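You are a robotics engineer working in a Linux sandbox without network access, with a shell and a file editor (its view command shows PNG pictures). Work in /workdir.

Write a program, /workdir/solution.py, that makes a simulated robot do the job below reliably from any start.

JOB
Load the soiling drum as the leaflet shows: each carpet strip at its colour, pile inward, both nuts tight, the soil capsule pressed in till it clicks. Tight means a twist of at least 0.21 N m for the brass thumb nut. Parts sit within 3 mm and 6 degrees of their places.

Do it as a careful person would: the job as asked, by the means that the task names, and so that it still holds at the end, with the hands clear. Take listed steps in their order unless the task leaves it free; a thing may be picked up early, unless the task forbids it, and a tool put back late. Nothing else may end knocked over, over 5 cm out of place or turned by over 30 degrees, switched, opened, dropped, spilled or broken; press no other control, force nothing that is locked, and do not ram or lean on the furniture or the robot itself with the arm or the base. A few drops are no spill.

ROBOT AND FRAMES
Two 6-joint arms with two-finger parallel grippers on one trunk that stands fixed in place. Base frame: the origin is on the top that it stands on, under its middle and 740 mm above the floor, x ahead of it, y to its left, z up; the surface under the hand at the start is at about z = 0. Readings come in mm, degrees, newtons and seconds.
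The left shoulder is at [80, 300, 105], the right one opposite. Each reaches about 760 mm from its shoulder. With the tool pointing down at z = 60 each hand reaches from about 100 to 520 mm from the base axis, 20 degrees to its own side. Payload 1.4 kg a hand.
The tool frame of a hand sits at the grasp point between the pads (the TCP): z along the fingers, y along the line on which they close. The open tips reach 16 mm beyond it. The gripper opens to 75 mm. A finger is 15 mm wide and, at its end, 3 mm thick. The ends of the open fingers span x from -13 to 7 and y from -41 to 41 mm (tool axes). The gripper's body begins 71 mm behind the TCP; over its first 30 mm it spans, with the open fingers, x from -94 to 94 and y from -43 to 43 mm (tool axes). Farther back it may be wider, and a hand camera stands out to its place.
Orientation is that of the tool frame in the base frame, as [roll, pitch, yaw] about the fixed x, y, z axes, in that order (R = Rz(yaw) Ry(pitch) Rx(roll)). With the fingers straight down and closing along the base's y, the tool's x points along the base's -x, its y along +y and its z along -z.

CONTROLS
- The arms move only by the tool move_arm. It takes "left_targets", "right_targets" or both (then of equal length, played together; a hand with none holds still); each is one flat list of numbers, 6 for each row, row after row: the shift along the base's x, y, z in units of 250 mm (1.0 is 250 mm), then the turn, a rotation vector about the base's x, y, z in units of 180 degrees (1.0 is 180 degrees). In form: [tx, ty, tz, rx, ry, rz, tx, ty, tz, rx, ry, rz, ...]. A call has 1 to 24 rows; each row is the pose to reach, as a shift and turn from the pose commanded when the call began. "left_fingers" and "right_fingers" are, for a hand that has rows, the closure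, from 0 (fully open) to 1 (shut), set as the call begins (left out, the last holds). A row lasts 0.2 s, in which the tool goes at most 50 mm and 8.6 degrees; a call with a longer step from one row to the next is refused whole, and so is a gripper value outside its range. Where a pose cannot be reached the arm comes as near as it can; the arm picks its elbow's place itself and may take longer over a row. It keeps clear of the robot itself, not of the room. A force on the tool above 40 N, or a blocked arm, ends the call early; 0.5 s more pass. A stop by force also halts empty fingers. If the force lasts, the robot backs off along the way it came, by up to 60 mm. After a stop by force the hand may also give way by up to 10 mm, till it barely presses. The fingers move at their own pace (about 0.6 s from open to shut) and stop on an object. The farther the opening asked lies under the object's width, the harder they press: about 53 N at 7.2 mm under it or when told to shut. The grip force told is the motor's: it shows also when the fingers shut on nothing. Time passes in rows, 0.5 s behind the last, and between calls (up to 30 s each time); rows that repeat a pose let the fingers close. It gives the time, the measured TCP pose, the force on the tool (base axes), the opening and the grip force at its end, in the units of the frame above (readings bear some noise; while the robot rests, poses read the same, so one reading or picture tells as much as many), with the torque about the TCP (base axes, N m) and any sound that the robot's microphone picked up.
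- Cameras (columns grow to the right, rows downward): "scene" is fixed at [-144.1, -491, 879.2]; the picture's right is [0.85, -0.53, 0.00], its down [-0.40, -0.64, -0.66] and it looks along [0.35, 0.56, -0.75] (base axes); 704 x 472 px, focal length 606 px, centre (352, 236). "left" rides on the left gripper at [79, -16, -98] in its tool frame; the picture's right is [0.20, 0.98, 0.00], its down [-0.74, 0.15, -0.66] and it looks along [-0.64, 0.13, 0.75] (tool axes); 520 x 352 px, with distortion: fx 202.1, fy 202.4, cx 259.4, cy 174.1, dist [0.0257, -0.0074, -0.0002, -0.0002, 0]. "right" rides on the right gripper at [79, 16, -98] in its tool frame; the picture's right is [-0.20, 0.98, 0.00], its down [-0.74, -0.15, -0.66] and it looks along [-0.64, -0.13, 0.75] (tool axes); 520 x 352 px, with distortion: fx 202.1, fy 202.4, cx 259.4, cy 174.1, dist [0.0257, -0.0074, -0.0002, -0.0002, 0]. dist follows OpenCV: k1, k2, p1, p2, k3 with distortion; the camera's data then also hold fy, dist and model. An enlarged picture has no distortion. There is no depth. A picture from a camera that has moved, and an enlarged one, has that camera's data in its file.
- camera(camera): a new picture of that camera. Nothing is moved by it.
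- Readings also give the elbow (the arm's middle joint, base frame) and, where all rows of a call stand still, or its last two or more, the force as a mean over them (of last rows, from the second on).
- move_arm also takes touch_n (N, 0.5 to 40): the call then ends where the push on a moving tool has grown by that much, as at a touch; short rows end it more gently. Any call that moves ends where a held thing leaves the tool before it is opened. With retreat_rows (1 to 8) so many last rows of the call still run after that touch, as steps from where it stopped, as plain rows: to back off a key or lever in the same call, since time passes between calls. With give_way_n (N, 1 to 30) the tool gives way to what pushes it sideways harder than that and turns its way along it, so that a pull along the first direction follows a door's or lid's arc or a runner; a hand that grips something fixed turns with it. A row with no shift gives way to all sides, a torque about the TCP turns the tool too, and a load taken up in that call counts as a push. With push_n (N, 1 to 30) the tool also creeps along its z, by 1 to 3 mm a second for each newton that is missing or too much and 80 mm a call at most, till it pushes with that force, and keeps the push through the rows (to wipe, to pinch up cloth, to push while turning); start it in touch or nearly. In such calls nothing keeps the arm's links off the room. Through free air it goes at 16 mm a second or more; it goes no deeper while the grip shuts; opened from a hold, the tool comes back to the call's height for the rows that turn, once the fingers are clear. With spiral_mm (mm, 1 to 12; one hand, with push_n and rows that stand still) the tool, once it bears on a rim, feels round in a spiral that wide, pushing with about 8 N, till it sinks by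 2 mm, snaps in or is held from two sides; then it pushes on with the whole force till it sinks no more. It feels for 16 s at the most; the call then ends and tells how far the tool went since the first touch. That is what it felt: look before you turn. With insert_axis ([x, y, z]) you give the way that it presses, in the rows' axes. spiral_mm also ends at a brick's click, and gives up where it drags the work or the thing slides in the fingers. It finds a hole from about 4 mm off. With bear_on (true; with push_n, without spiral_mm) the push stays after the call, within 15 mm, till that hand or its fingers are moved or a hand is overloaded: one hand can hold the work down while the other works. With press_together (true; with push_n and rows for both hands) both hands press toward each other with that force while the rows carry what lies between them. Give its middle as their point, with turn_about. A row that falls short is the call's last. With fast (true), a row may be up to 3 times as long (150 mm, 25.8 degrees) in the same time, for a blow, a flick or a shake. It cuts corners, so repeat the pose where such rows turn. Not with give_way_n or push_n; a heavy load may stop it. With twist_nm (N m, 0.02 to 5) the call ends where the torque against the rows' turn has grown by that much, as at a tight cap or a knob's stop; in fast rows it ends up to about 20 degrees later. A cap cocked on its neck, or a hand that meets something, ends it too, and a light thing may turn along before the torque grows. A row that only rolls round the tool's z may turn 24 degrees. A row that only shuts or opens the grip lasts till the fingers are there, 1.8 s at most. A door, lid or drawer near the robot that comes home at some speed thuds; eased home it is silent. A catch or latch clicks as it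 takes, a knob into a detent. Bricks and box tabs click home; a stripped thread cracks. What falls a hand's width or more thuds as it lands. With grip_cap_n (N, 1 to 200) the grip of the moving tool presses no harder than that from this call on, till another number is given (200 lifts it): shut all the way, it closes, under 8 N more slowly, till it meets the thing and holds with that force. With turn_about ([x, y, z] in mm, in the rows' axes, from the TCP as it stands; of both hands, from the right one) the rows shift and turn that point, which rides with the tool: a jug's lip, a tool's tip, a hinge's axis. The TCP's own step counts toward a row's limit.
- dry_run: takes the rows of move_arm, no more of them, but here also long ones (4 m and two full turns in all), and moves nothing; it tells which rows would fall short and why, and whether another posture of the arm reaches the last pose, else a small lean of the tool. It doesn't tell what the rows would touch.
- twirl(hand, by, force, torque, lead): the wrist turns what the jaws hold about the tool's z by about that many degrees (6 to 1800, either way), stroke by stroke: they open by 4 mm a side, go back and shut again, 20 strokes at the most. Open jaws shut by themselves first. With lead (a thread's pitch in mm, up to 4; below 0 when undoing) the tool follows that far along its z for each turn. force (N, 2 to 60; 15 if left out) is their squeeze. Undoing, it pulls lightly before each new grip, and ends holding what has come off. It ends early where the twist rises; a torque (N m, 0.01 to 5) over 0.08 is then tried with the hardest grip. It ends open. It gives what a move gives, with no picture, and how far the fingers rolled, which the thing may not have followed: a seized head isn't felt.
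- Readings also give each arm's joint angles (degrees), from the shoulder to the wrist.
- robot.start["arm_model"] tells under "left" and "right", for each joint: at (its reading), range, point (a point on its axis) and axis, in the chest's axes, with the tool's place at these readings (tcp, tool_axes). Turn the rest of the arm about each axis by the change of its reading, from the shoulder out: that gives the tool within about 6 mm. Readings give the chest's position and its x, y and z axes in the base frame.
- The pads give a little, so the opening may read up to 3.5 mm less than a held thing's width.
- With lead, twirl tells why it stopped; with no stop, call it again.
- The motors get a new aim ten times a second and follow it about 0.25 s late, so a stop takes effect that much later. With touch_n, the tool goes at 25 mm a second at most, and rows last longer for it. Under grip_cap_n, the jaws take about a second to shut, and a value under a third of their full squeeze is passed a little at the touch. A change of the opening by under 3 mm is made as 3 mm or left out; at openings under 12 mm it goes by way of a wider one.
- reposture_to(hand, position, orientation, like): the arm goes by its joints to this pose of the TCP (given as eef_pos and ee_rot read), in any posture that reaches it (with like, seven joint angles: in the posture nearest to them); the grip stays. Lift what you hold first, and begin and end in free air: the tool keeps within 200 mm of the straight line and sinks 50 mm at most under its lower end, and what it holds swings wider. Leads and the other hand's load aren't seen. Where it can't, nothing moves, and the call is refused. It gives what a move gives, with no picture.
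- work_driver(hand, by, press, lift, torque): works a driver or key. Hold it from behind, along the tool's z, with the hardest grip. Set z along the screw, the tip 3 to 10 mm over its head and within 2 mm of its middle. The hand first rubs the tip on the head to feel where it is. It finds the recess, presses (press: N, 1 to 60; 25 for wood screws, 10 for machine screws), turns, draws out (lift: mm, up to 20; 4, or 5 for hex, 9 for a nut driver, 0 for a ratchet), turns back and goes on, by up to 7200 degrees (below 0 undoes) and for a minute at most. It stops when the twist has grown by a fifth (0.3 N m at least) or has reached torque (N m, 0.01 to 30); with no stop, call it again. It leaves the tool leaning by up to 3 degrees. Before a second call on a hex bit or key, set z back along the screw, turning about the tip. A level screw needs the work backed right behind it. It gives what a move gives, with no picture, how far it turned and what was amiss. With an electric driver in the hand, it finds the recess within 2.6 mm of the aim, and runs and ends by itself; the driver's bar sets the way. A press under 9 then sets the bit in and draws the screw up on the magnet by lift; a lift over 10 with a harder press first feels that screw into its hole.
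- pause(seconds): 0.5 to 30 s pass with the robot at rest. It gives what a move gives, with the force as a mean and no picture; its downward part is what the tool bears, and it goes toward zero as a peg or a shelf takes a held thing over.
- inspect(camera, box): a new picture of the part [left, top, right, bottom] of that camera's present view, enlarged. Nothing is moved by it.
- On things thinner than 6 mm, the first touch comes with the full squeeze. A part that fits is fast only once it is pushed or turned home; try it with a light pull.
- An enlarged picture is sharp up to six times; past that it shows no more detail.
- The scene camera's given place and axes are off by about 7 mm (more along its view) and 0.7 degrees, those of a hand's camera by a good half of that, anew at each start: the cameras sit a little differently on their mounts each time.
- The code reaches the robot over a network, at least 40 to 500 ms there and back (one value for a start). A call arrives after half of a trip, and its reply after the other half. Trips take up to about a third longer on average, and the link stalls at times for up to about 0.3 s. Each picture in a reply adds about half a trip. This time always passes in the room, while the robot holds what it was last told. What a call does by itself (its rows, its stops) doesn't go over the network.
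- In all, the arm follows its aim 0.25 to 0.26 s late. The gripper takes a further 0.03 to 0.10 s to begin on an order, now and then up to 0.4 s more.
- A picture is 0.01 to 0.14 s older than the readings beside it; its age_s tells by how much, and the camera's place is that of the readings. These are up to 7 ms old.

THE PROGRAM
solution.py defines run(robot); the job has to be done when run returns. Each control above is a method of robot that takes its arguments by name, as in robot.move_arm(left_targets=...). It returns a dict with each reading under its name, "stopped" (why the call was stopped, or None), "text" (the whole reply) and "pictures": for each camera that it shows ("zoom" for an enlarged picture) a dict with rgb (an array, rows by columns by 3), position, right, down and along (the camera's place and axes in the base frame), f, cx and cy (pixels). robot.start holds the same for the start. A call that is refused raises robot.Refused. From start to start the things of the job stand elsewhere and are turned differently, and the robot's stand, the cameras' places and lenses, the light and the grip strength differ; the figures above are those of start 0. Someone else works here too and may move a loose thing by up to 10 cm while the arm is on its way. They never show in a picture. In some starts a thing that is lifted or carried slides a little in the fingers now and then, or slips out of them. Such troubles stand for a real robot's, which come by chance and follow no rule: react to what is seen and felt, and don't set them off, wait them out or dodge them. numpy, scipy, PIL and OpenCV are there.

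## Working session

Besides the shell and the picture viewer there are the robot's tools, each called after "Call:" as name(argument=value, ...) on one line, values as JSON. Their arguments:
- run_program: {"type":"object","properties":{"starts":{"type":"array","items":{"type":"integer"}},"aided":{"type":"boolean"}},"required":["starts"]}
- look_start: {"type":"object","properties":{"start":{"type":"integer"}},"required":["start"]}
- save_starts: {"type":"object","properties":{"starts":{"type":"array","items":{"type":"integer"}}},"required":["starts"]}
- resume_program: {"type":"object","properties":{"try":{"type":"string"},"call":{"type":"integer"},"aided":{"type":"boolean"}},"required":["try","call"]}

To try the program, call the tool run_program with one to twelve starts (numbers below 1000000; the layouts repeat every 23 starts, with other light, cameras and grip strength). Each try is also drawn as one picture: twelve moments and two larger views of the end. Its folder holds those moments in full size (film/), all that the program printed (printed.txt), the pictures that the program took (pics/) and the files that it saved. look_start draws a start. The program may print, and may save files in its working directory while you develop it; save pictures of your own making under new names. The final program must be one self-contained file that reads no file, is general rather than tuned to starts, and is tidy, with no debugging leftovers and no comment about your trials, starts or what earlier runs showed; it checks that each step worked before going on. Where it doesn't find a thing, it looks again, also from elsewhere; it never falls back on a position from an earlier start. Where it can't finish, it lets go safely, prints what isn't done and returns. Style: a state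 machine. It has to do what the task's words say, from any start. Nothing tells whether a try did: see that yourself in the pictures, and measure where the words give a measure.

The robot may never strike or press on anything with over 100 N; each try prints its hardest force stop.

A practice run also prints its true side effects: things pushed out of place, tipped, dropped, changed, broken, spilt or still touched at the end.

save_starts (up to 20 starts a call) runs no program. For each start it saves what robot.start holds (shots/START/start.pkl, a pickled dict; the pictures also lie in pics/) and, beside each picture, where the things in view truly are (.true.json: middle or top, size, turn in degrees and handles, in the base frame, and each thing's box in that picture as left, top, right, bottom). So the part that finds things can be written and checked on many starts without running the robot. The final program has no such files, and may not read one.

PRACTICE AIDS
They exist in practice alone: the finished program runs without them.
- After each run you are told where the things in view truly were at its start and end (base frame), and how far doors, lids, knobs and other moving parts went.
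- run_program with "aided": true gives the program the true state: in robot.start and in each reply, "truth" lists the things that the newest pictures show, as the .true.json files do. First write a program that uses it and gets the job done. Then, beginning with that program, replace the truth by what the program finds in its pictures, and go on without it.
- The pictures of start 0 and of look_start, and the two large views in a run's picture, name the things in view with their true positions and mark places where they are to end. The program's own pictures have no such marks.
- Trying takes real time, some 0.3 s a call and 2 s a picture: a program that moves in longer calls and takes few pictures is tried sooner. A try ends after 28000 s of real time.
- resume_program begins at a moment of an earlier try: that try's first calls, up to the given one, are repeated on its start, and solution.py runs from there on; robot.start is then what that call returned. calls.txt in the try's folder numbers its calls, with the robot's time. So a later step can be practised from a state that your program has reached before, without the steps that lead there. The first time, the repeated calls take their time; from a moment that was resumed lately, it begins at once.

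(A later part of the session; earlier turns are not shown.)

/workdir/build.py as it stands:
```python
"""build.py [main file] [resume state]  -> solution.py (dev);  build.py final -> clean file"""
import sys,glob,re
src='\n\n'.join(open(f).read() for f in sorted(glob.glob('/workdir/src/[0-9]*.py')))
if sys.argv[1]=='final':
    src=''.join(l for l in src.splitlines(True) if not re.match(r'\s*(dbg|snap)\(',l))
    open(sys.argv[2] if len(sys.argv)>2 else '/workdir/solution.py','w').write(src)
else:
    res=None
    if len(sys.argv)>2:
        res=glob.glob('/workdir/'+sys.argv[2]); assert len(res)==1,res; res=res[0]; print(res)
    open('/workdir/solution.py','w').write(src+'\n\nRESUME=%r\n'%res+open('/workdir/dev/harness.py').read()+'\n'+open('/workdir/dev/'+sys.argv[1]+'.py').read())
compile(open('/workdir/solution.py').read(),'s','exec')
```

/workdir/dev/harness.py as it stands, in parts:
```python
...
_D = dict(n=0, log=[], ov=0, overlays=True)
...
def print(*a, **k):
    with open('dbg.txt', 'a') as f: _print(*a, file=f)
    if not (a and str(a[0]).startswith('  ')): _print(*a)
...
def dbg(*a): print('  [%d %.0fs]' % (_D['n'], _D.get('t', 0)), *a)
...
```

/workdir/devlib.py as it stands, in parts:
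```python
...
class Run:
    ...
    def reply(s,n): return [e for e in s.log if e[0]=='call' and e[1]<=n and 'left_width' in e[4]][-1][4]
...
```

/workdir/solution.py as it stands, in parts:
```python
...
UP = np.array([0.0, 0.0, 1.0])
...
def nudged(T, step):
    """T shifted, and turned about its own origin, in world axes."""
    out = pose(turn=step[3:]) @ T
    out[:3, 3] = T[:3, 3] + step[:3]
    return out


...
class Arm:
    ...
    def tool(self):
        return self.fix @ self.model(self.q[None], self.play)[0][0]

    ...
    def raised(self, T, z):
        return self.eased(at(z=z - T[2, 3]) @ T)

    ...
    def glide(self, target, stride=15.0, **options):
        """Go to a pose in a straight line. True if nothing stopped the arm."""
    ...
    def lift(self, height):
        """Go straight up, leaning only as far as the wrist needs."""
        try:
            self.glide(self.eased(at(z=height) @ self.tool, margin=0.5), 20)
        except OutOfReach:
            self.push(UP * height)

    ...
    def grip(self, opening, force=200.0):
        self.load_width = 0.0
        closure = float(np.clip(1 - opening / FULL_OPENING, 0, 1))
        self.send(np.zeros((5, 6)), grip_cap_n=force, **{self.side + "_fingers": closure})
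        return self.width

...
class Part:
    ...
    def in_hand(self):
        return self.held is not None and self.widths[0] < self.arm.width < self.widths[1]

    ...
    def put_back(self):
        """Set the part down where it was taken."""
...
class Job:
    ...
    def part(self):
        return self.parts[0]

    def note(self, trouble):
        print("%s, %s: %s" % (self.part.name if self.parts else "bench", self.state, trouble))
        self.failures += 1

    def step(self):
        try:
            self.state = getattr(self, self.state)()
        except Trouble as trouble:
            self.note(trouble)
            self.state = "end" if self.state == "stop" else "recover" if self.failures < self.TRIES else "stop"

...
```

```bash
cd /workdir; cat > dev/dropround.py <<'E'
WHOLE=False
def tell(tag):
    dbg(tag,[(t['name'][:7],np.round(t['centre']).tolist(),round(t['yaw']),round(t['tilt'])) for t in _D.get('truth',[]) if 'nut' in t['name'] or 'capsule' in t['name']])
def main(job):
    import random
    rnd=random.Random(int(abs(job.bench.reply['left_eef_pos'][2]*100+job.bench.reply['right_eef_pos'][2]*1000)))
    todo={'thumb nut 1':1,'thumb nut 2':1,'soil capsule':1} if WHOLE else {'thumb nut 1':4,'soil capsule':2}
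    while job.state!='end':
        if not WHOLE and job.parts and isinstance(job.part,Strip):
            job.parts=[p for p in job.parts if p.name in todo]
        if job.state=='place' and todo.get(job.part.name):
            p=job.part; arm=p.arm; todo[p.name]-=1
            h=rnd.uniform(20,110)
            arm.lift(h); arm.load_width=0
            arm.glide(nudged(arm.raised(arm.tool,arm.tool[2,3]+40),np.r_[rnd.uniform(-8,8),rnd.uniform(-8,8),0,0,0,0]),20,left_fingers=rnd.uniform(0.5,0.6))
            arm.grip(0)
            print('DROP',p.name,round(h),'after',job.failures)
            job.failures=0
            job.note('dropped'); job.state='recover'
            if not WHOLE: p.picked_at=None; job.failures=2
        elif not WHOLE and job.parts and job.state in('place','stop'):
            print('DONE' if job.state=='place' else 'GIVEN UP',job.part.name,'after',job.failures)
            if job.part.in_hand(): job.part.put_back()
            job.parts.pop(0); job.failures=0; job.state='find' if job.parts else 'stop'
        was=job.state
        job.step()
        if was=='find' and job.parts and isinstance(job.part,RoundPart): tell('TRUTH')
E
python3 build.py dropround; python3 dev/lint.py solution.py
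```

```text
unused global _io
unused global _os
unused global _run
unused member _PK persistent_id
unused member _UP persistent_load
unused local spots 1413 {'view'}
unused local persistent_id 2491 {'s'}
unused local persistent_load 2495 {'s'}
debug 640     dbg('rack', P6(coarse), P6(fit.T), fit.hits, fit.share)
debug 985         dbg('fingers', self.side, P6(fit.T), fit.share)
debug 1096         dbg('found', arm.side, P6(T))
debug 1122             dbg('drum', arm.side, gap(self.drum, fit.T), fit.hits, round(fit.share, 2))
debug 1163         dbg(arm.terms)
debug 1170         dbg('studs', [fit.hits for fit in fits])
debug 1180             dbg('mast', P6(guess)[:2], P6(fit.T), fit.hits, round(fit.share, 2))
debug 1242         dbg('take', self.name, arm.width, gap(target, arm.tool))
debug 1257             dbg('aim', gap(self.over(mouth + hover), arm.tool))
debug 1260                 dbg('stirred', gap(self.over(mouth), arm.tool), arm.force)
debug 1263             dbg('held up', gap(self.over(mouth), arm.tool), arm.force)
debug 1322             dbg('strip', P6(inv(guess) @ fit.T), fit.share, pile_colour(view, fit.T))
long 1346 122 for doubt, middle, y, z, roll, pitch in ((0.0, guess @ at(z=
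debug 1353         dbg('held', P6(inv(guess) @ fit.T), apply(inv(guess) @ fit.T, (0, 0, -86)), round(fit.share, 2), arm.width)
debug 1372             dbg('down', z, lag, arm.force)
debug 1389         dbg('check', P6(off), fit.share, pile_colour(view, fit.T), np.median(warmth(top)))
debug 1437         dbg('fit', self.name, P6(fit.T), P6(inv(guess) @ fit.T)[:3], fit.hits, round(fit.share, 2))
debug 1486         dbg('grasp', self.arm.side, self.cramped, P6(best[1])[:3], bearing(-best[1][:3, 0]), tilt_of(best[1]))
debug 1528         dbg('place', P6(place)[:3])
debug 1579         dbg('fit', self.name, P6(fit.T), tilt_of(fit.T), fit.hits, round(fit.share, 2), speckle(view, start))
debug 1611         dbg('offered', P6(inv(guess) @ fit.T), fit.hits, round(fit.share, 2))
debug 1671         dbg('held', P6(inv(self.carried) @ fit.T), round(fit.share, 2), self.arm.width)
debug 1702             dbg('sunk', arm.force, gap(target, arm.tool), arm.tool[2, 3], norm(strain[:3]))
debug 1711         dbg('lag', self.arm.force, P6(inv(self.bench.drum) @ self.carried), self.arm.tool[2, 3])
debug 1731         dbg('check', P6(inv(floor) @ fit.T), fit.hits, round(fit.share, 2))
debug 1754         dbg('pinched', arm.width, apply(self.held, BALLS[::2]).ravel())
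debug 1790         dbg('held', P6(inv(self.carried) @ fit.T), round(fit.share, 2), arm.width)
debug 1812         dbg('aim', P6(inv(self.bench.drum) @ self.carried))
debug 1815         dbg('lag', P6(inv(self.bench.drum) @ self.carried), arm.force)
debug 1827         dbg('check', P6(off), fit.share)
debug 1877         dbg('fit', self.name, P6(fit.T), P6(inv(guess) @ fit.T)[:3], fit.hits, round(fit.share, 2), knob.share)
long 1894 121 starts = [search(view, holes, around(body.T @ rz(a), 0.75, y
long 1895 121 start = max(starts, key=lambda T: Fit([(view, holes)], T, (1
debug 1897         dbg('held', eye.side, P6(inv(guess) @ fit.T), round(fit.share, 2), self.arm.width)
debug 1898         dbg('   at', P6(inv(self.bench.drum) @ fit.T))
debug 1926             dbg('holes', self.holes().ravel())
debug 1934             dbg('lag', arm.force, self.holes().ravel())
debug 1952         dbg('lag', lag, arm.force, self.holes().ravel())
debug 1964         dbg('check', P6(off), fit.share)
long 2015 143 dbg('ways', round(standing.share, 2), {t: round(max([f.share
debug 2015         dbg('ways', round(standing.share, 2), {t: round(max([f.share for f, w in zip(fits, ways) if w[0] == t] or [0]), 2) for t in self.tips})
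debug 2079         dbg('stud', P6(inv(stud) @ fit.T)[:2], round(fit.share, 2))
debug 2088         dbg('held', P6(inv(guess) @ fit.T), round(fit.share, 2), self.arm.width)
debug 2108         dbg('now', P6(inv(self.stud) @ self.carried))
debug 2130         dbg('nut', P6(inv(guess) @ fit.T) + (0, 0, 106, 0, 0, 0), round(fit.share, 2))
debug 2145         dbg('hold', gap(target, arm.tool), tilt_of(arm.tool))
debug 2156             dbg('stroke', P6(inv(self.stud) @ self.arm.tool)[:3], self.bench.reply['left_torque'])
debug 2166             dbg('tighten', self.name, turned, self.bench.reply['left_torque'], (self.bench.reply['stopped'] or '')[:50])
debug 2232         dbg('held', P6(inv(guess) @ fit.T), round(fit.share, 2), self.arm.width)
debug 2248         dbg('bore', P6(inv(lid) @ fit.T), fit.share)
debug 2261         dbg('in', P6(inv(self.bore) @ self.carried), arm.force)
debug 2271         dbg('capsule', P6(inv(self.bore) @ fit.T), round(fit.share, 2))
debug 2304             dbg(apply(inv(self.bore) @ arm.tool, (5.5, 0, FINGERTIP)), arm.force, tilt_of(arm.tool))
debug 2334         snap(self, self.state)
debug 2335         dbg('==', self.state, self.part.name if self.parts else '')
debug 2446     with open('dbg.txt', 'a') as f: _print(*a, file=f)
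long 2466 128 if k not in _D['keys'] and name not in ('camera', 'inspect')
debug 2469 def dbg(*a): print('  [%d %.0fs]' % (_D['n'], _D.get('t', 0)), *a)
debug 2470 def P6(T): return np.r_[T[:3, 3], turn_of(T)]
long 2485 127 if np.abs(u).max() < 2000: cv2.circle(im, tuple(int(x) for x
debug 2496 def snap(job, tag=''):
long 2500 249 r = _D['robot'] = _Proxy(robot); _D['keys'] = set(robot.star
long 2513 126 print('real %.0f s cpu %.0f s calls %d robot %.0f s' % (_tm.
long 2517 170 dbg(tag,[(t['name'][:7],np.round(t['centre']).tolist(),round
debug 2517     dbg(tag,[(t['name'][:7],np.round(t['centre']).tolist(),round(t['yaw']),round(t['tilt'])) for t in _D.get('truth',[]) if 'nut' in t['name'] or 'capsule' in t['name']])
long 2529 156 arm.glide(nudged(arm.raised(arm.tool,arm.tool[2,3]+40),np.r_
2541 lines
```

Call:
run_program(starts=[428,419,431,432,420,401], aided=true)

```text
start 428: the program ran to its end; ended at 758 s after 455 calls; force stops 0; side effects: none; picture: runs/058_start428/film.png
truly, at the start (base frame, mm): cream carpet strip middle [312.0, 285.0, 48.0], turned -90.0 degrees; red carpet strip middle [312.0, 375.0, 48.0], turned -90.0 degrees; cream carpet strip middle [358.0, 285.0, 48.0], turned -90.0 degrees; red carpet strip middle [358.0, 375.0, 48.0], turned -90.0 degrees; cream carpet strip middle [404.0, 285.0, 48.0], turned -90.0 degrees; red carpet strip middle [404.0, 375.0, 48.0], turned -90.0 degrees; studded tumbler middle [163.0, -220.0, 19.0], turned -116.0 degrees; orange seal ring middle [362.0, 510.0, 8.0], turned -94.0 degrees; clear drum lid middle [376.0, -156.0, 17.0], turned -90.0 degrees; brass thumb nut middle [89.0, 2.0, 10.0], turned -67.0 degrees; brass thumb nut middle [228.0, -72.0, 10.0], turned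 -125.0 degrees; soil capsule middle [240.0, 440.0, 34.0], turned -90.0 degrees; leaflet middle [592.0, 180.0, 133.0], turned -90.0 degrees; notebook middle [575.0, -370.0, 7.0], turned -86.0 degrees; soiling drum middle [295.0, 110.0, 61.0], turned -90.0 degrees
truly, at the end (base frame, mm): cream carpet strip middle [312.0, 285.0, 48.0], turned -90.0 degrees; red carpet strip middle [312.0, 375.0, 48.0], turned -90.0 degrees; cream carpet strip middle [358.0, 285.0, 48.0], turned -90.0 degrees; red carpet strip middle [358.0, 375.0, 48.0], turned -90.0 degrees; cream carpet strip middle [404.0, 285.0, 48.0], turned -90.0 degrees; red carpet strip middle [404.0, 375.0, 48.0], turned -90.0 degrees; studded tumbler middle [163.0, -220.0, 19.0], turned -116.0 degrees; orange seal ring middle [362.0, 510.0, 8.0], turned -94.0 degrees; clear drum lid middle [376.0, -156.0, 17.0], turned -90.0 degrees; brass thumb nut middle [200.0, -117.0, 10.0], turned 71.0 degrees; brass thumb nut middle [281.0, -112.0, 15.0], turned -132.0 degrees; soil capsule middle [202.0, -18.0, 30.0], turned -155.0 degrees; soiling drum middle [295.0, 110.0, 61.0], turned -90.0 degrees; notebook middle [575.0, -370.0, 7.0], turned -86.0 degrees; leaflet middle [592.0, 180.0, 133.0], turned -90.0 degrees
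DROP thumb nut 1 53 after 0
thumb nut 1, place: dropped
DROP thumb nut 1 83 after 2
thumb nut 1, place: dropped
thumb nut 1, draw_out: it slipped out of the hand
thumb nut 1, check: it is not in its place
DROP thumb nut 1 74 after 4
thumb nut 1, place: dropped
DROP thumb nut 1 40 after 3
thumb nut 1, place: dropped
DONE thumb nut 1 after 2
DROP soil capsule 51 after 0
soil capsule, place: dropped
DROP soil capsule 56 after 2
soil capsule, place: dropped
soil capsule, draw_out: the fingers met something
soil capsule, draw_out: the fingers met something
DONE soil capsule after 6
real 842 s cpu 57 s calls 455 robot 758 s

start 419: the program ran to its end; ended at 396 s after 286 calls; force stops 0; side effects: none; picture: runs/058_start419/film.png
truly, at the start (base frame, mm): cream carpet strip middle [312.0, 285.0, 48.0], turned -90.0 degrees; red carpet strip middle [312.0, 375.0, 48.0], turned -90.0 degrees; cream carpet strip middle [358.0, 285.0, 48.0], turned -90.0 degrees; red carpet strip middle [358.0, 375.0, 48.0], turned -90.0 degrees; cream carpet strip middle [404.0, 285.0, 48.0], turned -90.0 degrees; red carpet strip middle [404.0, 375.0, 48.0], turned -90.0 degrees; studded tumbler middle [167.0, -215.0, 19.0], turned -61.0 degrees; orange seal ring middle [316.0, 555.0, 8.0], turned -93.0 degrees; clear drum lid middle [365.0, -140.0, 17.0], turned -90.0 degrees; brass thumb nut middle [94.0, 19.0, 10.0], turned -66.0 degrees; brass thumb nut middle [234.0, -78.0, 10.0], turned -106.0 degrees; soil capsule middle [240.0, 440.0, 34.0], turned -90.0 degrees; notebook middle [575.0, -370.0, 7.0], turned -86.0 degrees; soiling drum middle [295.0, 110.0, 61.0], turned -90.0 degrees; leaflet middle [586.0, 57.0, 133.0], turned -90.0 degrees
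truly, at the end (base frame, mm): cream carpet strip middle [312.0, 285.0, 48.0], turned -90.0 degrees; red carpet strip middle [312.0, 375.0, 48.0], turned -90.0 degrees; cream carpet strip middle [358.0, 285.0, 48.0], turned -90.0 degrees; red carpet strip middle [358.0, 375.0, 48.0], turned -90.0 degrees; cream carpet strip middle [404.0, 285.0, 48.0], turned -90.0 degrees; red carpet strip middle [404.0, 375.0, 48.0], turned -90.0 degrees; studded tumbler middle [167.0, -215.0, 19.0], turned -61.0 degrees; orange seal ring middle [316.0, 555.0, 8.0], turned -93.0 degrees; clear drum lid middle [365.0, -140.0, 17.0], turned -90.0 degrees; brass thumb nut middle [167.0, -49.0, 10.0], turned -54.0 degrees; brass thumb nut middle [234.0, -78.0, 10.0], turned -106.0 degrees; soil capsule middle [241.0, 440.0, 34.0], turned -55.0 degrees; soiling drum middle [295.0, 110.0, 61.0], turned -90.0 degrees; notebook middle [575.0, -370.0, 7.0], turned -86.0 degrees
DROP thumb nut 1 72 after 1
thumb nut 1, place: dropped
DROP thumb nut 1 66 after 2
thumb nut 1, place: dropped
DROP thumb nut 1 88 after 2
thumb nut 1, place: dropped
DROP thumb nut 1 108 after 2
thumb nut 1, place: dropped
DONE thumb nut 1 after 2
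DROP soil capsule 50 after 0
soil capsule, place: dropped
DROP soil capsule 61 after 2
soil capsule, place: dropped
DONE soil capsule after 2
real 458 s cpu 30 s calls 286 robot 396 s

start 431: the program ran to its end; ended at 190 s after 122 calls; force stops 0; side effects: none; picture: runs/058_start431/film.png
truly, at the start (base frame, mm): cream carpet strip middle [312.0, 285.0, 48.0], turned -90.0 degrees; red carpet strip middle [312.0, 375.0, 48.0], turned -90.0 degrees; cream carpet strip middle [358.0, 285.0, 48.0], turned -90.0 degrees; red carpet strip middle [358.0, 375.0, 48.0], turned -90.0 degrees; cream carpet strip middle [404.0, 285.0, 48.0], turned -90.0 degrees; red carpet strip middle [404.0, 375.0, 48.0], turned -90.0 degrees; studded tumbler middle [186.0, -214.0, 19.0], turned -90.0 degrees; orange seal ring middle [473.0, 529.0, 8.0], turned -73.0 degrees; clear drum lid middle [365.0, -140.0, 17.0], turned -90.0 degrees; brass thumb nut middle [185.0, -68.0, 10.0], turned -109.0 degrees; brass thumb nut middle [87.0, -45.0, 10.0], turned -72.0 degrees; notebook middle [575.0, -370.0, 7.0], turned -86.0 degrees; soiling drum middle [295.0, 110.0, 61.0], turned -90.0 degrees; leaflet middle [582.0, 146.0, 133.0], turned -90.0 degrees
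truly, at the end (base frame, mm): cream carpet strip middle [312.0, 285.0, 48.0], turned -90.0 degrees; red carpet strip middle [312.0, 375.0, 48.0], turned -90.0 degrees; cream carpet strip middle [404.0, 285.0, 48.0], turned -90.0 degrees; red carpet strip middle [404.0, 375.0, 48.0], turned -90.0 degrees; studded tumbler middle [186.0, -214.0, 19.0], turned -90.0 degrees; orange seal ring middle [473.0, 529.0, 8.0], turned -73.0 degrees; clear drum lid middle [365.0, -140.0, 17.0], turned -90.0 degrees; brass thumb nut middle [185.0, -68.0, 10.0], turned -109.0 degrees; brass thumb nut middle [108.0, -25.0, 13.0], turned -32.0 degrees; soiling drum middle [295.0, 110.0, 61.0], turned -90.0 degrees; notebook middle [575.0, -370.0, 7.0], turned -86.0 degrees
DROP thumb nut 1 34 after 0
thumb nut 1, place: dropped
DROP thumb nut 1 32 after 2
thumb nut 1, place: dropped
Traceback (most recent call last):
  File "solution.py", line 2508, in run
    main(job)
    ~~~~^^^^^
  File "solution.py", line 2528, in main
    arm.lift(h); arm.load_width=0
    ~~~~~~~~^^^
  File "solution.py", line 928, in lift
    self.glide(self.eased(at(z=height) @ self.tool, margin=0.5), 20)
    ~~~~~~~~~~^^^^^^^^^^^^^^^^^^^^^^^^^^^^^^^^^^^^^^^^^^^^^^^^^^^^^^
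  File "solution.py", line 899, in glide
    return self.follow(joints[1:], **options)
           ~~~~~~~~~~~^^^^^^^^^^^^^^^^^^^^^^^
  File "solution.py", line 865, in follow
    if self.send([gap(origin, T) for T in [*part, part[-1]]], **options)["stopped"]:
       ~~~~~~~~~^^^^^^^^^^^^^^^^^^^^^^^^^^^^^^^^^^^^^^^^^^^^^^^^^^^^^^^^
  File "solution.py", line 851, in send
    raise Trouble("it slipped out of the hand")
<run_path>.Trouble: it slipped out of the hand

real 229 s cpu 19 s calls 122 robot 190 s

start 432: the program ran to its end; ended at 432 s after 320 calls; force stops 0; side effects: none; picture: runs/058_start432/film.png
truly, at the start (base frame, mm): cream carpet strip middle [312.0, 285.0, 48.0], turned -90.0 degrees; red carpet strip middle [312.0, 375.0, 48.0], turned -90.0 degrees; cream carpet strip middle [358.0, 285.0, 48.0], turned -90.0 degrees; red carpet strip middle [358.0, 375.0, 48.0], turned -90.0 degrees; cream carpet strip middle [404.0, 285.0, 48.0], turned -90.0 degrees; red carpet strip middle [404.0, 375.0, 48.0], turned -90.0 degrees; studded tumbler middle [112.0, -163.0, 19.0], turned -83.0 degrees; orange seal ring middle [380.0, 523.0, 8.0], turned -96.0 degrees; clear drum lid middle [374.0, -133.0, 17.0], turned -89.0 degrees; brass thumb nut middle [93.0, 34.0, 10.0], turned -75.0 degrees; brass thumb nut middle [203.0, -28.0, 10.0], turned -123.0 degrees; soil capsule middle [240.0, 440.0, 34.0], turned -90.0 degrees; notebook middle [575.0, -370.0, 7.0], turned -86.0 degrees; soiling drum middle [295.0, 110.0, 61.0], turned -90.0 degrees; leaflet middle [588.0, 110.0, 133.0], turned -90.0 degrees
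truly, at the end (base frame, mm): cream carpet strip middle [312.0, 285.0, 48.0], turned -90.0 degrees; red carpet strip middle [312.0, 375.0, 48.0], turned -90.0 degrees; cream carpet strip middle [358.0, 285.0, 48.0], turned -90.0 degrees; red carpet strip middle [358.0, 375.0, 48.0], turned -90.0 degrees; cream carpet strip middle [404.0, 285.0, 48.0], turned -90.0 degrees; red carpet strip middle [404.0, 375.0, 48.0], turned -90.0 degrees; studded tumbler middle [112.0, -163.0, 19.0], turned -83.0 degrees; orange seal ring middle [380.0, 523.0, 8.0], turned -96.0 degrees; clear drum lid middle [374.0, -133.0, 17.0], turned -89.0 degrees; soil capsule middle [239.0, 440.0, 34.0], turned -79.0 degrees; soiling drum middle [295.0, 110.0, 61.0], turned -90.0 degrees; notebook middle [575.0, -370.0, 7.0], turned -86.0 degrees; leaflet middle [588.0, 110.0, 133.0], turned -90.0 degrees
DROP thumb nut 1 107 after 0
thumb nut 1, place: dropped
DROP thumb nut 1 31 after 2
thumb nut 1, place: dropped
DROP thumb nut 1 91 after 3
thumb nut 1, place: dropped
DROP thumb nut 1 58 after 2
thumb nut 1, place: dropped
DONE thumb nut 1 after 2
DROP soil capsule 57 after 0
soil capsule, place: dropped
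DROP soil capsule 96 after 2
soil capsule, place: dropped
DONE soil capsule after 2
real 492 s cpu 32 s calls 320 robot 432 s

start 420: the program ran to its end; ended at 380 s after 258 calls; force stops 0; side effects: so capsule is still touched; picture: runs/058_start420/film.png
truly, at the start (base frame, mm): cream carpet strip middle [312.0, 285.0, 48.0], turned -90.0 degrees; red carpet strip middle [312.0, 375.0, 48.0], turned -90.0 degrees; cream carpet strip middle [358.0, 285.0, 48.0], turned -90.0 degrees; red carpet strip middle [358.0, 375.0, 48.0], turned -90.0 degrees; cream carpet strip middle [404.0, 285.0, 48.0], turned -90.0 degrees; red carpet strip middle [404.0, 375.0, 48.0], turned -90.0 degrees; studded tumbler middle [136.0, -100.0, 19.0], turned -82.0 degrees; orange seal ring middle [489.0, 519.0, 8.0], turned -70.0 degrees; clear drum lid middle [375.0, -132.0, 17.0], turned -88.0 degrees; brass thumb nut middle [104.0, 48.0, 10.0], turned -102.0 degrees; brass thumb nut middle [230.0, -39.0, 10.0], turned -104.0 degrees; soil capsule middle [240.0, 440.0, 34.0], turned -90.0 degrees; notebook middle [575.0, -370.0, 7.0], turned -86.0 degrees; soiling drum middle [295.0, 110.0, 61.0], turned -90.0 degrees; leaflet middle [588.0, 110.0, 133.0], turned -90.0 degrees
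truly, at the end (base frame, mm): cream carpet strip middle [312.0, 285.0, 48.0], turned -90.0 degrees; red carpet strip middle [312.0, 375.0, 48.0], turned -90.0 degrees; cream carpet strip middle [358.0, 285.0, 48.0], turned -90.0 degrees; red carpet strip middle [358.0, 375.0, 48.0], turned -90.0 degrees; cream carpet strip middle [404.0, 285.0, 48.0], turned -90.0 degrees; red carpet strip middle [404.0, 375.0, 48.0], turned -90.0 degrees; studded tumbler middle [136.0, -100.0, 19.0], turned -82.0 degrees; orange seal ring middle [489.0, 519.0, 8.0], turned -70.0 degrees; clear drum lid middle [375.0, -132.0, 17.0], turned -88.0 degrees; brass thumb nut middle [104.0, 48.0, 10.0], turned -102.0 degrees; brass thumb nut middle [235.0, -37.0, 10.0], turned -101.0 degrees; soil capsule middle [198.0, -141.0, 297.0], turned 7.0 degrees; soiling drum middle [295.0, 110.0, 61.0], turned -90.0 degrees; notebook middle [575.0, -370.0, 7.0], turned -86.0 degrees
DROP thumb nut 1 105 after 0
thumb nut 1, place: dropped
DROP thumb nut 1 73 after 2
thumb nut 1, place: dropped
DROP thumb nut 1 68 after 2
thumb nut 1, place: dropped
DROP thumb nut 1 25 after 2
thumb nut 1, place: dropped
DONE thumb nut 1 after 2
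DROP soil capsule 107 after 0
soil capsule, place: dropped
soil capsule, draw_out: a place is out of the left arm's reach
soil capsule, recover: a place is out of the left arm's reach
soil capsule, recover: a place is out of the left arm's reach
soil capsule, recover: a place is out of the left arm's reach
GIVEN UP soil capsule after 7
Traceback (most recent call last):
  File "solution.py", line 2508, in run
    main(job)
    ~~~~^^^^^
  File "solution.py", line 2537, in main
    if job.part.in_hand(): job.part.put_back()
                           ~~~~~~~~~~~~~~~~~^^
  File "solution.py", line 1283, in put_back
    arm.travel(arm.raised(self.picked_at, self.carry_z))
               ~~~~~~~~~~^^^^^^^^^^^^^^^^^^^^^^^^^^^^^^
  File "solution.py", line 814, in raised
    return self.eased(at(z=z - T[2, 3]) @ T)
           ~~~~~~~~~~^^^^^^^^^^^^^^^^^^^^^^^
  File "solution.py", line 811, in eased
    raise OutOfReach("a place is out of the %s arm's reach" % self.side)
<run_path>.OutOfReach: a place is out of the left arm's reach

real 456 s cpu 40 s calls 258 robot 380 s

start 401: the program ran to its end; ended at 397 s after 236 calls; force stops 1, the hardest at 45 N; side effects: none; picture: runs/058_start401/film.png
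truly, at the start (base frame, mm): cream carpet strip middle [312.0, 285.0, 48.0], turned -90.0 degrees; red carpet strip middle [312.0, 375.0, 48.0], turned -90.0 degrees; cream carpet strip middle [358.0, 285.0, 48.0], turned -90.0 degrees; red carpet strip middle [358.0, 375.0, 48.0], turned -90.0 degrees; cream carpet strip middle [404.0, 285.0, 48.0], turned -90.0 degrees; red carpet strip middle [404.0, 375.0, 48.0], turned -90.0 degrees; studded tumbler middle [115.0, -108.0, 19.0], turned -79.0 degrees; orange seal ring middle [376.0, 513.0, 8.0], turned -94.0 degrees; clear drum lid middle [365.0, -140.0, 17.0], turned -90.0 degrees; brass thumb nut middle [192.0, -60.0, 10.0], turned -55.0 degrees; brass thumb nut middle [206.0, -115.0, 10.0], turned -90.0 degrees; soil capsule middle [240.0, 440.0, 34.0], turned -90.0 degrees; notebook middle [575.0, -370.0, 7.0], turned -86.0 degrees; soiling drum middle [295.0, 110.0, 61.0], turned -90.0 degrees; leaflet middle [585.0, 107.0, 133.0], turned -89.0 degrees
truly, at the end (base frame, mm): cream carpet strip middle [312.0, 285.0, 48.0], turned -90.0 degrees; red carpet strip middle [312.0, 375.0, 48.0], turned -90.0 degrees; cream carpet strip middle [358.0, 285.0, 48.0], turned -90.0 degrees; red carpet strip middle [358.0, 375.0, 48.0], turned -90.0 degrees; cream carpet strip middle [404.0, 285.0, 48.0], turned -90.0 degrees; red carpet strip middle [404.0, 375.0, 48.0], turned -90.0 degrees; studded tumbler middle [115.0, -108.0, 19.0], turned -79.0 degrees; orange seal ring middle [376.0, 513.0, 8.0], turned -94.0 degrees; clear drum lid middle [365.0, -140.0, 17.0], turned -90.0 degrees; brass thumb nut middle [43.0, -46.0, 10.0], turned 169.0 degrees; brass thumb nut middle [206.0, -116.0, 10.0], turned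 -94.0 degrees; soil capsule middle [240.0, 441.0, 34.0], turned -147.0 degrees; soiling drum middle [295.0, 110.0, 61.0], turned -90.0 degrees; notebook middle [575.0, -370.0, 7.0], turned -86.0 degrees; leaflet middle [585.0, 107.0, 133.0], turned -89.0 degrees
DROP thumb nut 1 48 after 0
thumb nut 1, place: dropped
DROP thumb nut 1 82 after 2
thumb nut 1, place: dropped
DROP thumb nut 1 60 after 2
thumb nut 1, place: dropped
DROP thumb nut 1 101 after 2
thumb nut 1, place: dropped
DONE thumb nut 1 after 2
DROP soil capsule 37 after 0
soil capsule, place: dropped
DROP soil capsule 51 after 2
soil capsule, place: dropped
DONE soil capsule after 2
real 422 s cpu 28 s calls 236 robot 396 s
```

```bash
cd /workdir; grep -h " mast " runs/058_*/dbg.txt; for s in 428 401; do echo "#### $s"; grep -v "every row\|would fall\|stops so far" runs/058_start$s/dbg.txt | awk '/ mast /{f=1} f' | grep -v "== pick\|== recover\|== place\|dropped" | sed 's/np.float64//g' | cut -c1-170 | head -110; done
```

```text
  [44 92s] mast [ 18.93 -26.94] [ 15.23 -43.73   0.41   0.04  -0.    -0.  ] 31 0.42
  [46 94s] mast [ 18.93 -26.94] [ 14.6  -34.8    0.32  -0.09   0.02   0.  ] 68 0.91
  [44 82s] mast [ 6.73 -7.83] [ -3.51 -10.1   -0.2   -0.     0.1   -0.  ] 66 0.89
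  [44 80s] mast [9.05 0.1 ] [-3.16 -0.18 -0.18 -0.05  0.05 -0.  ] 73 0.99
  [44 87s] mast [-17.89   6.39] [-0.76 -7.14 -4.45  0.02 -0.03  0.  ] 35 0.47
  [46 90s] mast [-17.89   6.39] [-2.4   5.66 -0.07 -0.09  0.03 -0.  ] 68 0.91
  [43 86s] mast [2.24 2.44] [-3.95 -5.22  0.33  0.06 -0.   -0.  ] 35 0.47
  [45 88s] mast [2.24 2.44] [-5.11 -0.35 -2.98  0.02 -0.03 -0.  ] 65 0.96
  [44 85s] mast [  7.85 -17.44] [ 10.19 -31.85  -0.18   0.03  -0.02  -0.  ] 31 0.42
  [46 87s] mast [  7.85 -17.44] [  8.25 -24.84  -1.29  -0.06   0.01  -0.  ] 73 0.99
#### 428
  [44 87s] mast [-17.89   6.39] [-0.76 -7.14 -4.45  0.02 -0.03  0.  ] 35 0.47
  [46 90s] mast [-17.89   6.39] [-2.4   5.66 -0.07 -0.09  0.03 -0.  ] 68 0.91
  [46 90s] == find thumb nut 1
  [51 95s] ways 0.9 {54: (0.47), 90: (0.5), 180: (0.29)}
  [51 95s] fit thumb nut 1 [87.04  8.97  0.81 -0.01  0.01  0.03] [ 1.88 -0.46  0.81] 88 0.9
  [58 95s] grasp left False [90.26  9.39 22.02] -172.62236760584835 24.0
  [58 95s] TRUTH [('brass t', [89.0, 2.0, 10.0], -67, 0), ('brass t', [228.0, -72.0, 10.0], -125, 0), ('soil ca', [240.0, 440.0, 34.0], -90, 0)]
  [62 109s] ways 0.85 {54: 0, 90: 0, 180: 0}
  [62 109s] fit thumb nut 1 [84.85  7.49  0.37 -0.03 -0.14  0.03] [-2.19 -1.49 -0.44] 83 0.85
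  [64 111s] ways 0.84 {54: 0, 90: 0, 180: 0}
  [64 111s] fit thumb nut 1 [86.66  7.27  1.45 -0.06 -0.58 -0.03] [ 1.81 -0.22  1.08] 82 0.84
  [70 120s] take thumb nut 1 25.2 [-0.39  0.89 -1.39  0.06 -0.03 -0.1 ]
DROP thumb nut 1 53 after 0
  [77 131s] == find thumb nut 1
  [81 137s] ways 0.29 {54: (0.43), 90: (0.3), 180: (0.26)}
  [81 137s] fit thumb nut 1 [ 167.7  -253.91    0.01   -0.01   -0.01   -0.  ] [ -1.39 -18.54   0.01] 28 0.29
  [82 137s] ways 0.72 {54: (0.46), 90: (0.43), 180: (0.34)}
  [82 137s] fit thumb nut 1 [227.62 -63.24  -0.02  -0.15  -0.08   0.03] [-3.23  4.52 -0.02] 71 0.72
  [83 137s] grasp left False [227.13 -62.24  21.81] -64.15651135614837 7.999999999999972
  [83 137s] TRUTH [('brass t', [158.0, -58.0, 13.0], 127, 90), ('brass t', [228.0, -72.0, 10.0], -125, 0), ('soil ca', [240.0, 440.0, 34.0], -90, 0)]
  [87 149s] ways 0.86 {54: 0, 90: 0, 180: 0}
  [87 149s] fit thumb nut 1 [227.14 -64.99  -0.39  -0.03   0.01   0.08] [-0.48 -1.74 -0.38] 84 0.86
  [89 151s] ways 0.91 {54: 0, 90: 0, 180: 0}
  [89 151s] fit thumb nut 1 [226.56 -65.11   0.03   0.18   0.28   0.78] [-0.58 -0.12  0.43] 89 0.91
  [95 160s] take thumb nut 1 25.2 [-0.72  0.45 -1.53  0.08 -0.04 -0.1 ]
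   [98] heard: thud
DROP thumb nut 1 83 after 2
  [102 172s] == find thumb nut 1
  [106 176s] ways 0.36 {54: (0.5), 90: (0.71), 180: (0.41)}
  [106 176s] fit thumb nut 1 [ 164.54  -46.01   14.05  105.59   36.49 -105.02] [ 9.54 10.95 14.05] 95 0.71
  [108 181s] grasp right True [149.26 -58.02  21.07] 38.15445192480129 38.0
  [108 181s] TRUTH [('brass t', [158.0, -58.0, 13.0], 127, 90), ('brass t', [229.0, -74.0, 10.0], -131, 0), ('soil ca', [240.0, 440.0, 34.0], -90, 0)]
  [108 181s] == draw_out thumb nut 1
  [111 185s] place [ 157.68 -110.67   22.92]
  [115 192s] fit thumb nut 1 [ 169.6   -39.68   13.87  105.56   37.29 -104.19] [ 0.22 -1.85 -7.89] 87 0.89
  [117 194s] fit thumb nut 1 [ 169.08  -38.17   13.65  106.77   36.4  -104.7 ] [ 0.22 -1.5  -0.54] 77 0.79
  [123 203s] take thumb nut 1 25.2 [0.05 0.87 2.07 0.21 0.05 0.03]
   [127] stopped: stopped in row 9 (right hand): the held thing left the tool; the commanded pose is now the measured one
   [127] stopped in row 9 (right hand): the held thing left the tool; the commanded pose is now the measured one
thumb nut 1, draw_out: it slipped out of the hand
  [130 218s] == check thumb nut 1
  [135 231s] drum left [-0.63 -0.14 -0.11  0.22 -0.03 -0.04] 299 0.8
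  [136 231s] nut [-3.88 -2.64 97.99  1.71 -2.88 -0.  ] 0.15
thumb nut 1, check: it is not in its place
  [136 231s] == mend thumb nut 1
  [136 231s] == find thumb nut 1
  [140 236s] ways 0.2 {54: (0.26), 90: (0.2), 180: (0.14)}
  [140 236s] fit thumb nut 1 [454.77 102.13   0.11  -0.01   0.02   0.  ] [-17.01  -8.81   0.11] 20 0.2
  [141 236s] ways 0.11 {54: (0.15), 90: (0.37), 180: (0.09)}
  [141 236s] fit thumb nut 1 [289.45   6.71  -0.06   0.    -0.     0.  ] [-8.37  2.01 -0.06] 10 0.11
  [142 236s] ways 0.07 {54: (0.23), 90: (0.09), 180: (0.12)}
  [142 236s] fit thumb nut 1 [ 185.01 -565.3    -0.14   -0.      0.01   -0.  ] [  5.13 -19.03  -0.14] 7 0.07
  [143 236s] ways 0.06 {54: (0.24), 90: (0.11), 180: (0.06)}
  [143 236s] fit thumb nut 1 [ 144.97 -891.96    0.09   -0.      0.01    0.  ] [-11.4  -12.01   0.09] 6 0.06
  [146 247s] ways 0.69 {54: (0.45), 90: (0.48), 180: (0.22)}
  [146 247s] fit thumb nut 1 [227.85 -65.36  -0.02  -0.09  -0.06   0.01] [-4.32 -8.8  -0.02] 68 0.69
  [147 247s] grasp left False [226.93 -64.73  21.8 ] -34.255097098160526 7.999999999999972
  [147 247s] TRUTH [('brass t', [234.0, -49.0, 12.0], -95, 57), ('brass t', [228.0, -75.0, 10.0], -130, 0), ('soil ca', [240.0, 440.0, 34.0], -90, 0)]
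  [151 257s] ways 0.76 {54: 0, 90: 0, 180: 0}
  [151 257s] fit thumb nut 1 [227.79 -67.1   -0.17   0.03   0.15  -0.11] [-0.06 -1.74 -0.15] 74 0.76
  [153 258s] ways 0.79 {54: 0, 90: 0, 180: 0}
  [153 258s] fit thumb nut 1 [227.83 -67.69   0.03   0.21   0.64  -0.67] [ 0.04 -0.59  0.2 ] 77 0.79
  [159 268s] take thumb nut 1 26.8 [-0.41  0.31 -1.78  0.02  0.16  0.18]
   [162] heard: thud
DROP thumb nut 1 74 after 4
  [166 279s] == find thumb nut 1
  [170 283s] ways 0.45 {54: (0.53), 90: (0.82), 180: (0.38)}
  [170 283s] fit thumb nut 1 [ 230.75  -37.83   14.15 -120.13   14.66  119.6 ] [ 9.56  0.17 14.15] 95 0.82
  [172 289s] grasp right True [211.88 -33.15  21.18] -13.949196765963665 38.0
  [172 289s] TRUTH [('brass t', [222.0, -43.0, 13.0], -105, 90), ('brass t', [281.0, -112.0, 15.0], -132, 103), ('soil ca', [240.0, 440.0, 34.0], -90, 0)]
  [172 289s] == draw_out thumb nut 1
  [175 292s] place [ 198.13 -110.12   22.91]
  [179 300s] fit thumb nut 1 [ 231.64  -36.55   12.88 -120.55   15.62  118.35] [ 1.28 -1.47 -0.55] 84 0.86
  [181 302s] fit thumb nut 1 [ 233.62  -35.66   12.35 -121.05   15.14  118.47] [ 0.56 -1.37 -1.68] 83 0.85
  [187 312s] take thumb nut 1 25.2 [ 0.35 -0.07 -0.82  0.02 -0.13  0.1 ]
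  [194 330s] == find thumb nut 1
  [200 342s] ways 0.81 {54: (0.51), 90: (0.55), 180: (0.22)}
  [200 342s] fit thumb nut 1 [ 199.63 -113.94    0.04   -0.07    0.02    0.  ] [-1.51  4.61  0.04] 79 0.81
  [201 342s] grasp left False [ 199.25 -112.89   21.86] -70.23176086377694 7.999999999999972
  [201 342s] TRUTH [('brass t', [199.0, -119.0, 10.0], 70, 0), ('brass t', [281.0, -112.0, 15.0], -132, 103), ('soil ca', [240.0, 440.0, 34.0], -90, 0)]
  [205 352s] ways 0.86 {54: 0, 90: 0, 180: 0}
  [205 352s] fit thumb nut 1 [ 197.67 -112.3    -0.42   -0.01   -0.01   -0.09] [-1.96  1.64 -0.46] 84 0.86
  [207 354s] ways 0.86 {54: 0, 90: 0, 180: 0}
  [207 354s] fit thumb nut 1 [ 198.77 -112.61    0.07    0.22    0.19    0.1 ] [ 1.1  -0.3   0.49] 84 0.86
  [211 360s] take thumb nut 1 26.8 [-0.43  0.37  0.19 -0.16 -0.06  0.06]
DROP thumb nut 1 40 after 3
  [218 372s] == find thumb nut 1
  [223 378s] ways 0.29 {54: (0.37), 90: (0.28), 180: (0.23)}
  [223 378s] fit thumb nut 1 [ 162.92 -250.52    0.15   -0.02   -0.01   -0.  ] [  0.59 -21.27   0.15] 28 0.29
  [224 378s] ways 0.81 {54: (0.53), 90: (0.56), 180: (0.26)}
  [224 378s] fit thumb nut 1 [ 200.51 -113.55   -0.02   -0.03    0.     -0.01] [-1.31  4.24 -0.02] 79 0.81
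  [225 378s] grasp left False [ 199.65 -112.83   21.8 ] -40.10872371890288 7.999999999999972
  [225 378s] TRUTH [('brass t', [200.0, -119.0, 10.0], 70, 0), ('brass t', [281.0, -112.0, 15.0], -132, 103), ('soil ca', [240.0, 440.0, 34.0], -90, 0)]
  [229 389s] ways 0.8 {54: 0, 90: 0, 180: 0}
  [229 389s] fit thumb nut 1 [ 198.37 -111.57   -0.3     0.05    0.15    0.06] [-2.14  1.97 -0.28] 78 0.8
  [231 391s] ways 0.89 {54: 0, 90: 0, 180: 0}
  [231 391s] fit thumb nut 1 [ 199.71 -111.95    1.34    0.25    0.56    0.07] [ 1.34 -0.38  1.64] 87 0.89
  [237 401s] take thumb nut 1 25.2 [-0.19  1.21 -2.21  0.27  0.45 -0.03]
DONE thumb nut 1 after 2
  [244 415s] == find soil capsule
  [251 425s] ways 0.98 {84: (0.26), 90: (0.26), 180: (0.13)}
  [251 425s] fit soil capsule [231.75 448.47  64.88   0.04   0.01   0.37] [-0.98 -2.12  0.88] 53 0.98
  [252 425s] grasp left False [229.84 446.98  64.58] 37.75657903141734 14.0
  [252 425s] TRUTH [('brass t', [200.0, -117.0, 10.0], 71, 0), ('brass t', [281.0, -112.0, 15.0], -132, 103), ('soil ca', [240.0, 440.0, 34.0], -90, 0)]
  [256 434s] ways 0.94 {84: 0, 90: 0, 180: 0}
  [256 434s] fit soil capsule [234.42 449.95  65.42   0.1    0.06   0.09] [2.68 1.46 0.54] 51 0.94
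  [258 436s] ways 0.98 {84: 0, 90: 0, 180: 0}
  [258 436s] fit soil capsule [234.4  449.73  66.32   0.26   0.09   1.45] [-0.03 -0.22  0.9 ] 53 0.98
  [262 443s] take soil capsule 25.6 [ 0.42  0.29 -0.11 -0.16 -0.05  0.01]
DROP soil capsule 51 after 0
#### 401
  [44 92s] mast [ 18.93 -26.94] [ 15.23 -43.73   0.41   0.04  -0.    -0.  ] 31 0.42
  [46 94s] mast [ 18.93 -26.94] [ 14.6  -34.8    0.32  -0.09   0.02   0.  ] 68 0.91
  [46 94s] == find thumb nut 1
  [51 99s] ways 0.8 {54: (0.53), 90: (0.46), 180: (0.28)}
  [51 99s] fit thumb nut 1 [212.03 -79.75  -0.08  -0.11  -0.01  -0.12] [-2.37  6.67 -0.08] 78 0.8
  [52 99s] grasp left False [211.61 -78.72  21.74] -67.9035642171714 7.999999999999972
  [52 99s] TRUTH [('brass t', [192.0, -60.0, 10.0], -55, 0), ('brass t', [206.0, -115.0, 10.0], -90, 0), ('soil ca', [240.0, 440.0, 34.0], -90, 0)]
  [56 110s] ways 0.8 {54: 0, 90: 0, 180: 0}
  [56 110s] fit thumb nut 1 [209.63 -78.02  -0.56   0.05   0.08   1.28] [-2.41  1.73 -0.48] 78 0.8
  [58 112s] ways 0.9 {54: 0, 90: 0, 180: 0}
  [58 112s] fit thumb nut 1 [208.22 -77.37  -0.27   0.28   0.3   -0.93] [-1.39  0.68  0.29] 88 0.9
  [62 119s] take thumb nut 1 25.2 [-0.63  1.03  0.61  0.13 -0.15 -0.  ]
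DROP thumb nut 1 48 after 0
  [69 130s] == find thumb nut 1
  [73 134s] ways 0.83 {54: (0.45), 90: (0.34), 180: (0.36)}
  [73 134s] fit thumb nut 1 [207.66 -77.07  -0.3    0.01   0.    -1.33] [-1.26  3.45 -0.3 ] 81 0.83
  [74 134s] grasp left False [207.25 -76.04  21.52] -68.36609850998256 7.999999999999972
  [74 134s] TRUTH [('brass t', [190.0, -57.0, 10.0], -50, 0), ('brass t', [206.0, -115.0, 10.0], -90, 0), ('soil ca', [240.0, 440.0, 34.0], -90, 0)]
  [78 144s] ways 0.82 {54: 0, 90: 0, 180: 0}
  [78 144s] fit thumb nut 1 [207.27 -75.26  -0.43   0.04  -0.     0.05] [-0.43  1.8  -0.13] 80 0.82
  [80 146s] ways 0.89 {54: 0, 90: 0, 180: 0}
  [80 146s] fit thumb nut 1 [206.89 -74.35  -0.38   0.35   0.24   0.01] [-0.38  0.91  0.05] 87 0.89
  [86 155s] take thumb nut 1 25.2 [ 0.12 -0.95 -1.47 -0.1   0.   -0.  ]
   [89] heard: thud
DROP thumb nut 1 82 after 2
  [93 167s] == find thumb nut 1
  [97 171s] ways 0.82 {54: (0.46), 90: (0.38), 180: (0.35)}
  [97 171s] fit thumb nut 1 [204.97 -72.88  -0.17   0.     0.01  -0.19] [-1.09  3.37 -0.17] 80 0.82
  [98 171s] grasp left False [204.1  -72.19  21.65] -38.514683103538204 7.999999999999972
  [98 171s] TRUTH [('brass t', [188.0, -52.0, 10.0], -50, 0), ('brass t', [206.0, -115.0, 10.0], -90, 0), ('soil ca', [240.0, 440.0, 34.0], -90, 0)]
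  [102 181s] ways 0.78 {54: 0, 90: 0, 180: 0}
  [102 181s] fit thumb nut 1 [204.99 -70.19  -0.66  -0.01   0.12  -1.47] [ 0.02  2.69 -0.49] 76 0.78
  [104 183s] ways 0.83 {54: 0, 90: 0, 180: 0}
  [104 183s] fit thumb nut 1 [204.2  -69.72  -0.35  -0.01   0.51  -2.81] [-0.81  0.45  0.31] 81 0.83
  [109 191s] take thumb nut 1 26.8 [-0.79  1.   -0.39  0.23  0.21  0.13]
DROP thumb nut 1 60 after 2
  [116 202s] == find thumb nut 1
  [120 207s] ways 0.82 {54: (0.47), 90: (0.36), 180: (0.36)}
  [120 207s] fit thumb nut 1 [203.81 -70.05   0.06  -0.     0.03  -0.01] [-1.29  3.38  0.06] 80 0.82
  [121 207s] grasp left False [203.4  -69.01  21.88] -68.52091800570813 7.999999999999972
  [121 207s] TRUTH [('brass t', [187.0, -49.0, 10.0], -50, 0), ('brass t', [206.0, -115.0, 10.0], -90, 0), ('soil ca', [240.0, 440.0, 34.0], -90, 0)]
  [125 216s] ways 0.81 {54: 0, 90: 0, 180: 0}
  [125 216s] fit thumb nut 1 [202.19 -67.4   -0.34   0.04   0.08  -1.92] [-1.62  2.65 -0.4 ] 79 0.81
  [127 218s] ways 0.86 {54: 0, 90: 0, 180: 0}
  [127 218s] fit thumb nut 1 [201.95 -66.56   0.52   0.22   0.32  -1.89] [-0.27  0.83  0.87] 84 0.86
  [130 224s] take thumb nut 1 25.2 [-0.17  0.26 -1.76  0.19  0.05 -0.19]
   [133] heard: thud
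DROP thumb nut 1 101 after 2
  [137 236s] == find thumb nut 1
  [141 240s] ways 0.8 {54: (0.5), 90: (0.55), 180: (0.33)}
  [141 240s] fit thumb nut 1 [ 228.08 -134.04   -0.13   -0.04    0.01   -1.71] [-1.52  4.27 -0.13] 78 0.8
  [142 240s] grasp left False [ 227.67 -133.     21.7 ] -68.63232217066844 7.999999999999972
  [142 240s] TRUTH [('brass t', [43.0, -46.0, 10.0], 169, 180), ('brass t', [206.0, -115.0, 10.0], -90, 0), ('soil ca', [240.0, 440.0, 34.0], -90, 0)]
  [146 250s] ways 0.8 {54: 0, 90: 0, 180: 0}
  [146 250s] fit thumb nut 1 [ 227.23 -134.09   -0.36    0.      0.01   -1.36] [-0.85 -0.08 -0.24] 78 0.8
  [148 252s] ways 0.83 {54: 0, 90: 0, 180: 0}
  [148 252s] fit thumb nut 1 [ 227.19 -131.82    0.05    0.28    0.19   -1.98] [-0.09  2.27  0.41] 81 0.83
  [154 261s] take thumb nut 1 25.2 [-0.69 -0.78  0.39 -0.15  0.24 -0.19]
DONE thumb nut 1 after 2
  [161 276s] == find soil capsule
  [168 286s] ways 0.93 {84: (0.24), 90: (0.28), 180: (0.14)}
  [168 286s] fit soil capsule [225.69 425.04  65.13   0.01  -0.08   3.9 ] [-0.55 -2.25  1.13] 50 0.93
  [169 286s] grasp left False [223.96 423.35  64.83] 44.17249012218736 14.0
  [169 286s] TRUTH [('brass t', [43.0, -46.0, 10.0], 169, 180), ('brass t', [206.0, -116.0, 10.0], -94, 0), ('soil ca', [240.0, 440.0, 34.0], -90, 0)]
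  [173 296s] ways 0.94 {84: 0, 90: 0, 180: 0}
  [173 296s] fit soil capsule [225.69 429.15  65.7    0.04   0.06  -1.  ] [0.28 4.1  0.57] 51 0.94
  [175 298s] ways 0.72 {84: 0, 90: 0, 180: 0}
  [175 298s] fit soil capsule [224.74 428.59  66.26   0.07   0.03   6.59] [-0.94 -0.57  0.55] 39 0.72
  [178 304s] take soil capsule 25.5 [-1.32 -0.69 -0.65 -0.03  0.11  0.29]
DROP soil capsule 37 after 0
  [186 317s] == find soil capsule
  [190 321s] ways 0.96 {84: (0.25), 90: (0.3), 180: (0.14)}
  [190 321s] fit soil capsule [228.48 429.44  65.46  -0.01   0.03   1.99] [-1.11 -1.7   1.46] 52 0.96
  [191 321s] grasp left False [226.75 427.74  65.16] 44.48335802523171 14.0
  [191 321s] TRUTH [('brass t', [43.0, -46.0, 10.0], 169, 180), ('brass t', [206.0, -116.0, 10.0], -94, 0), ('soil ca', [241.0, 440.0, 34.0], -142, 0)]
  [195 329s] ways 0.93 {84: 0, 90: 0, 180: 0}
  [195 329s] fit soil capsule [226.28 428.86  65.72   0.     0.05  -3.2 ] [-2.22 -0.5   0.26] 50 0.93
  [197 331s] ways 0.81 {84: 0, 90: 0, 180: 0}
  [197 331s] fit soil capsule [225.46 427.58  66.37   0.14   0.08  -9.43] [-0.75 -1.33  0.65] 44 0.81
  [202 340s] take soil capsule 27.8 [-0.52  0.4  -1.51  0.24  0.26 -0.16]
   [204] stopped: stopped in row 3 (left hand): the force on the tool passed its limit at 45 N (the readings are from after the stop); the commanded pose is now the measu
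   [204] stopped in row 3 (left hand): the force on the tool passed its limit at 45 N (the readings are from after the stop); the commanded pose is now the measured one
DROP soil capsule 51 after 2
  [210 353s] == find soil capsule
  [214 357s] ways 1.0 {84: (0.28), 90: (0.32), 180: (0.14)}
  [214 357s] fit soil capsule [227.5  430.17  65.36  -0.     0.05   2.53] [-0.95 -1.59  1.36] 54 1.0
  [215 357s] grasp left False [226.86 427.84  65.06] 74.79344252874063 14.0
  [215 357s] TRUTH [('brass t', [43.0, -46.0, 10.0], 169, 180), ('brass t', [206.0, -116.0, 10.0], -94, 0), ('soil ca', [240.0, 440.0, 34.0], -146, 0)]
  [219 366s] ways 0.98 {84: 0, 90: 0, 180: 0}
  [219 366s] fit soil capsule [224.46 429.9   65.66  -0.02  -0.03   8.44] [-3.05 -0.13  0.3 ] 53 0.98
  [221 368s] ways 0.81 {84: 0, 90: 0, 180: 0}
  [221 368s] fit soil capsule [223.84 428.95  66.36   0.08  -0.1   16.15] [-0.75 -0.85  0.71] 44 0.81
  [226 376s] take soil capsule 25.5 [-0.08  0.94 -0.8   0.03  0.04 -0.3 ]
DONE soil capsule after 2
  [234 392s] == stop 
real 422 s cpu 28 s calls 236 robot 396 s
```

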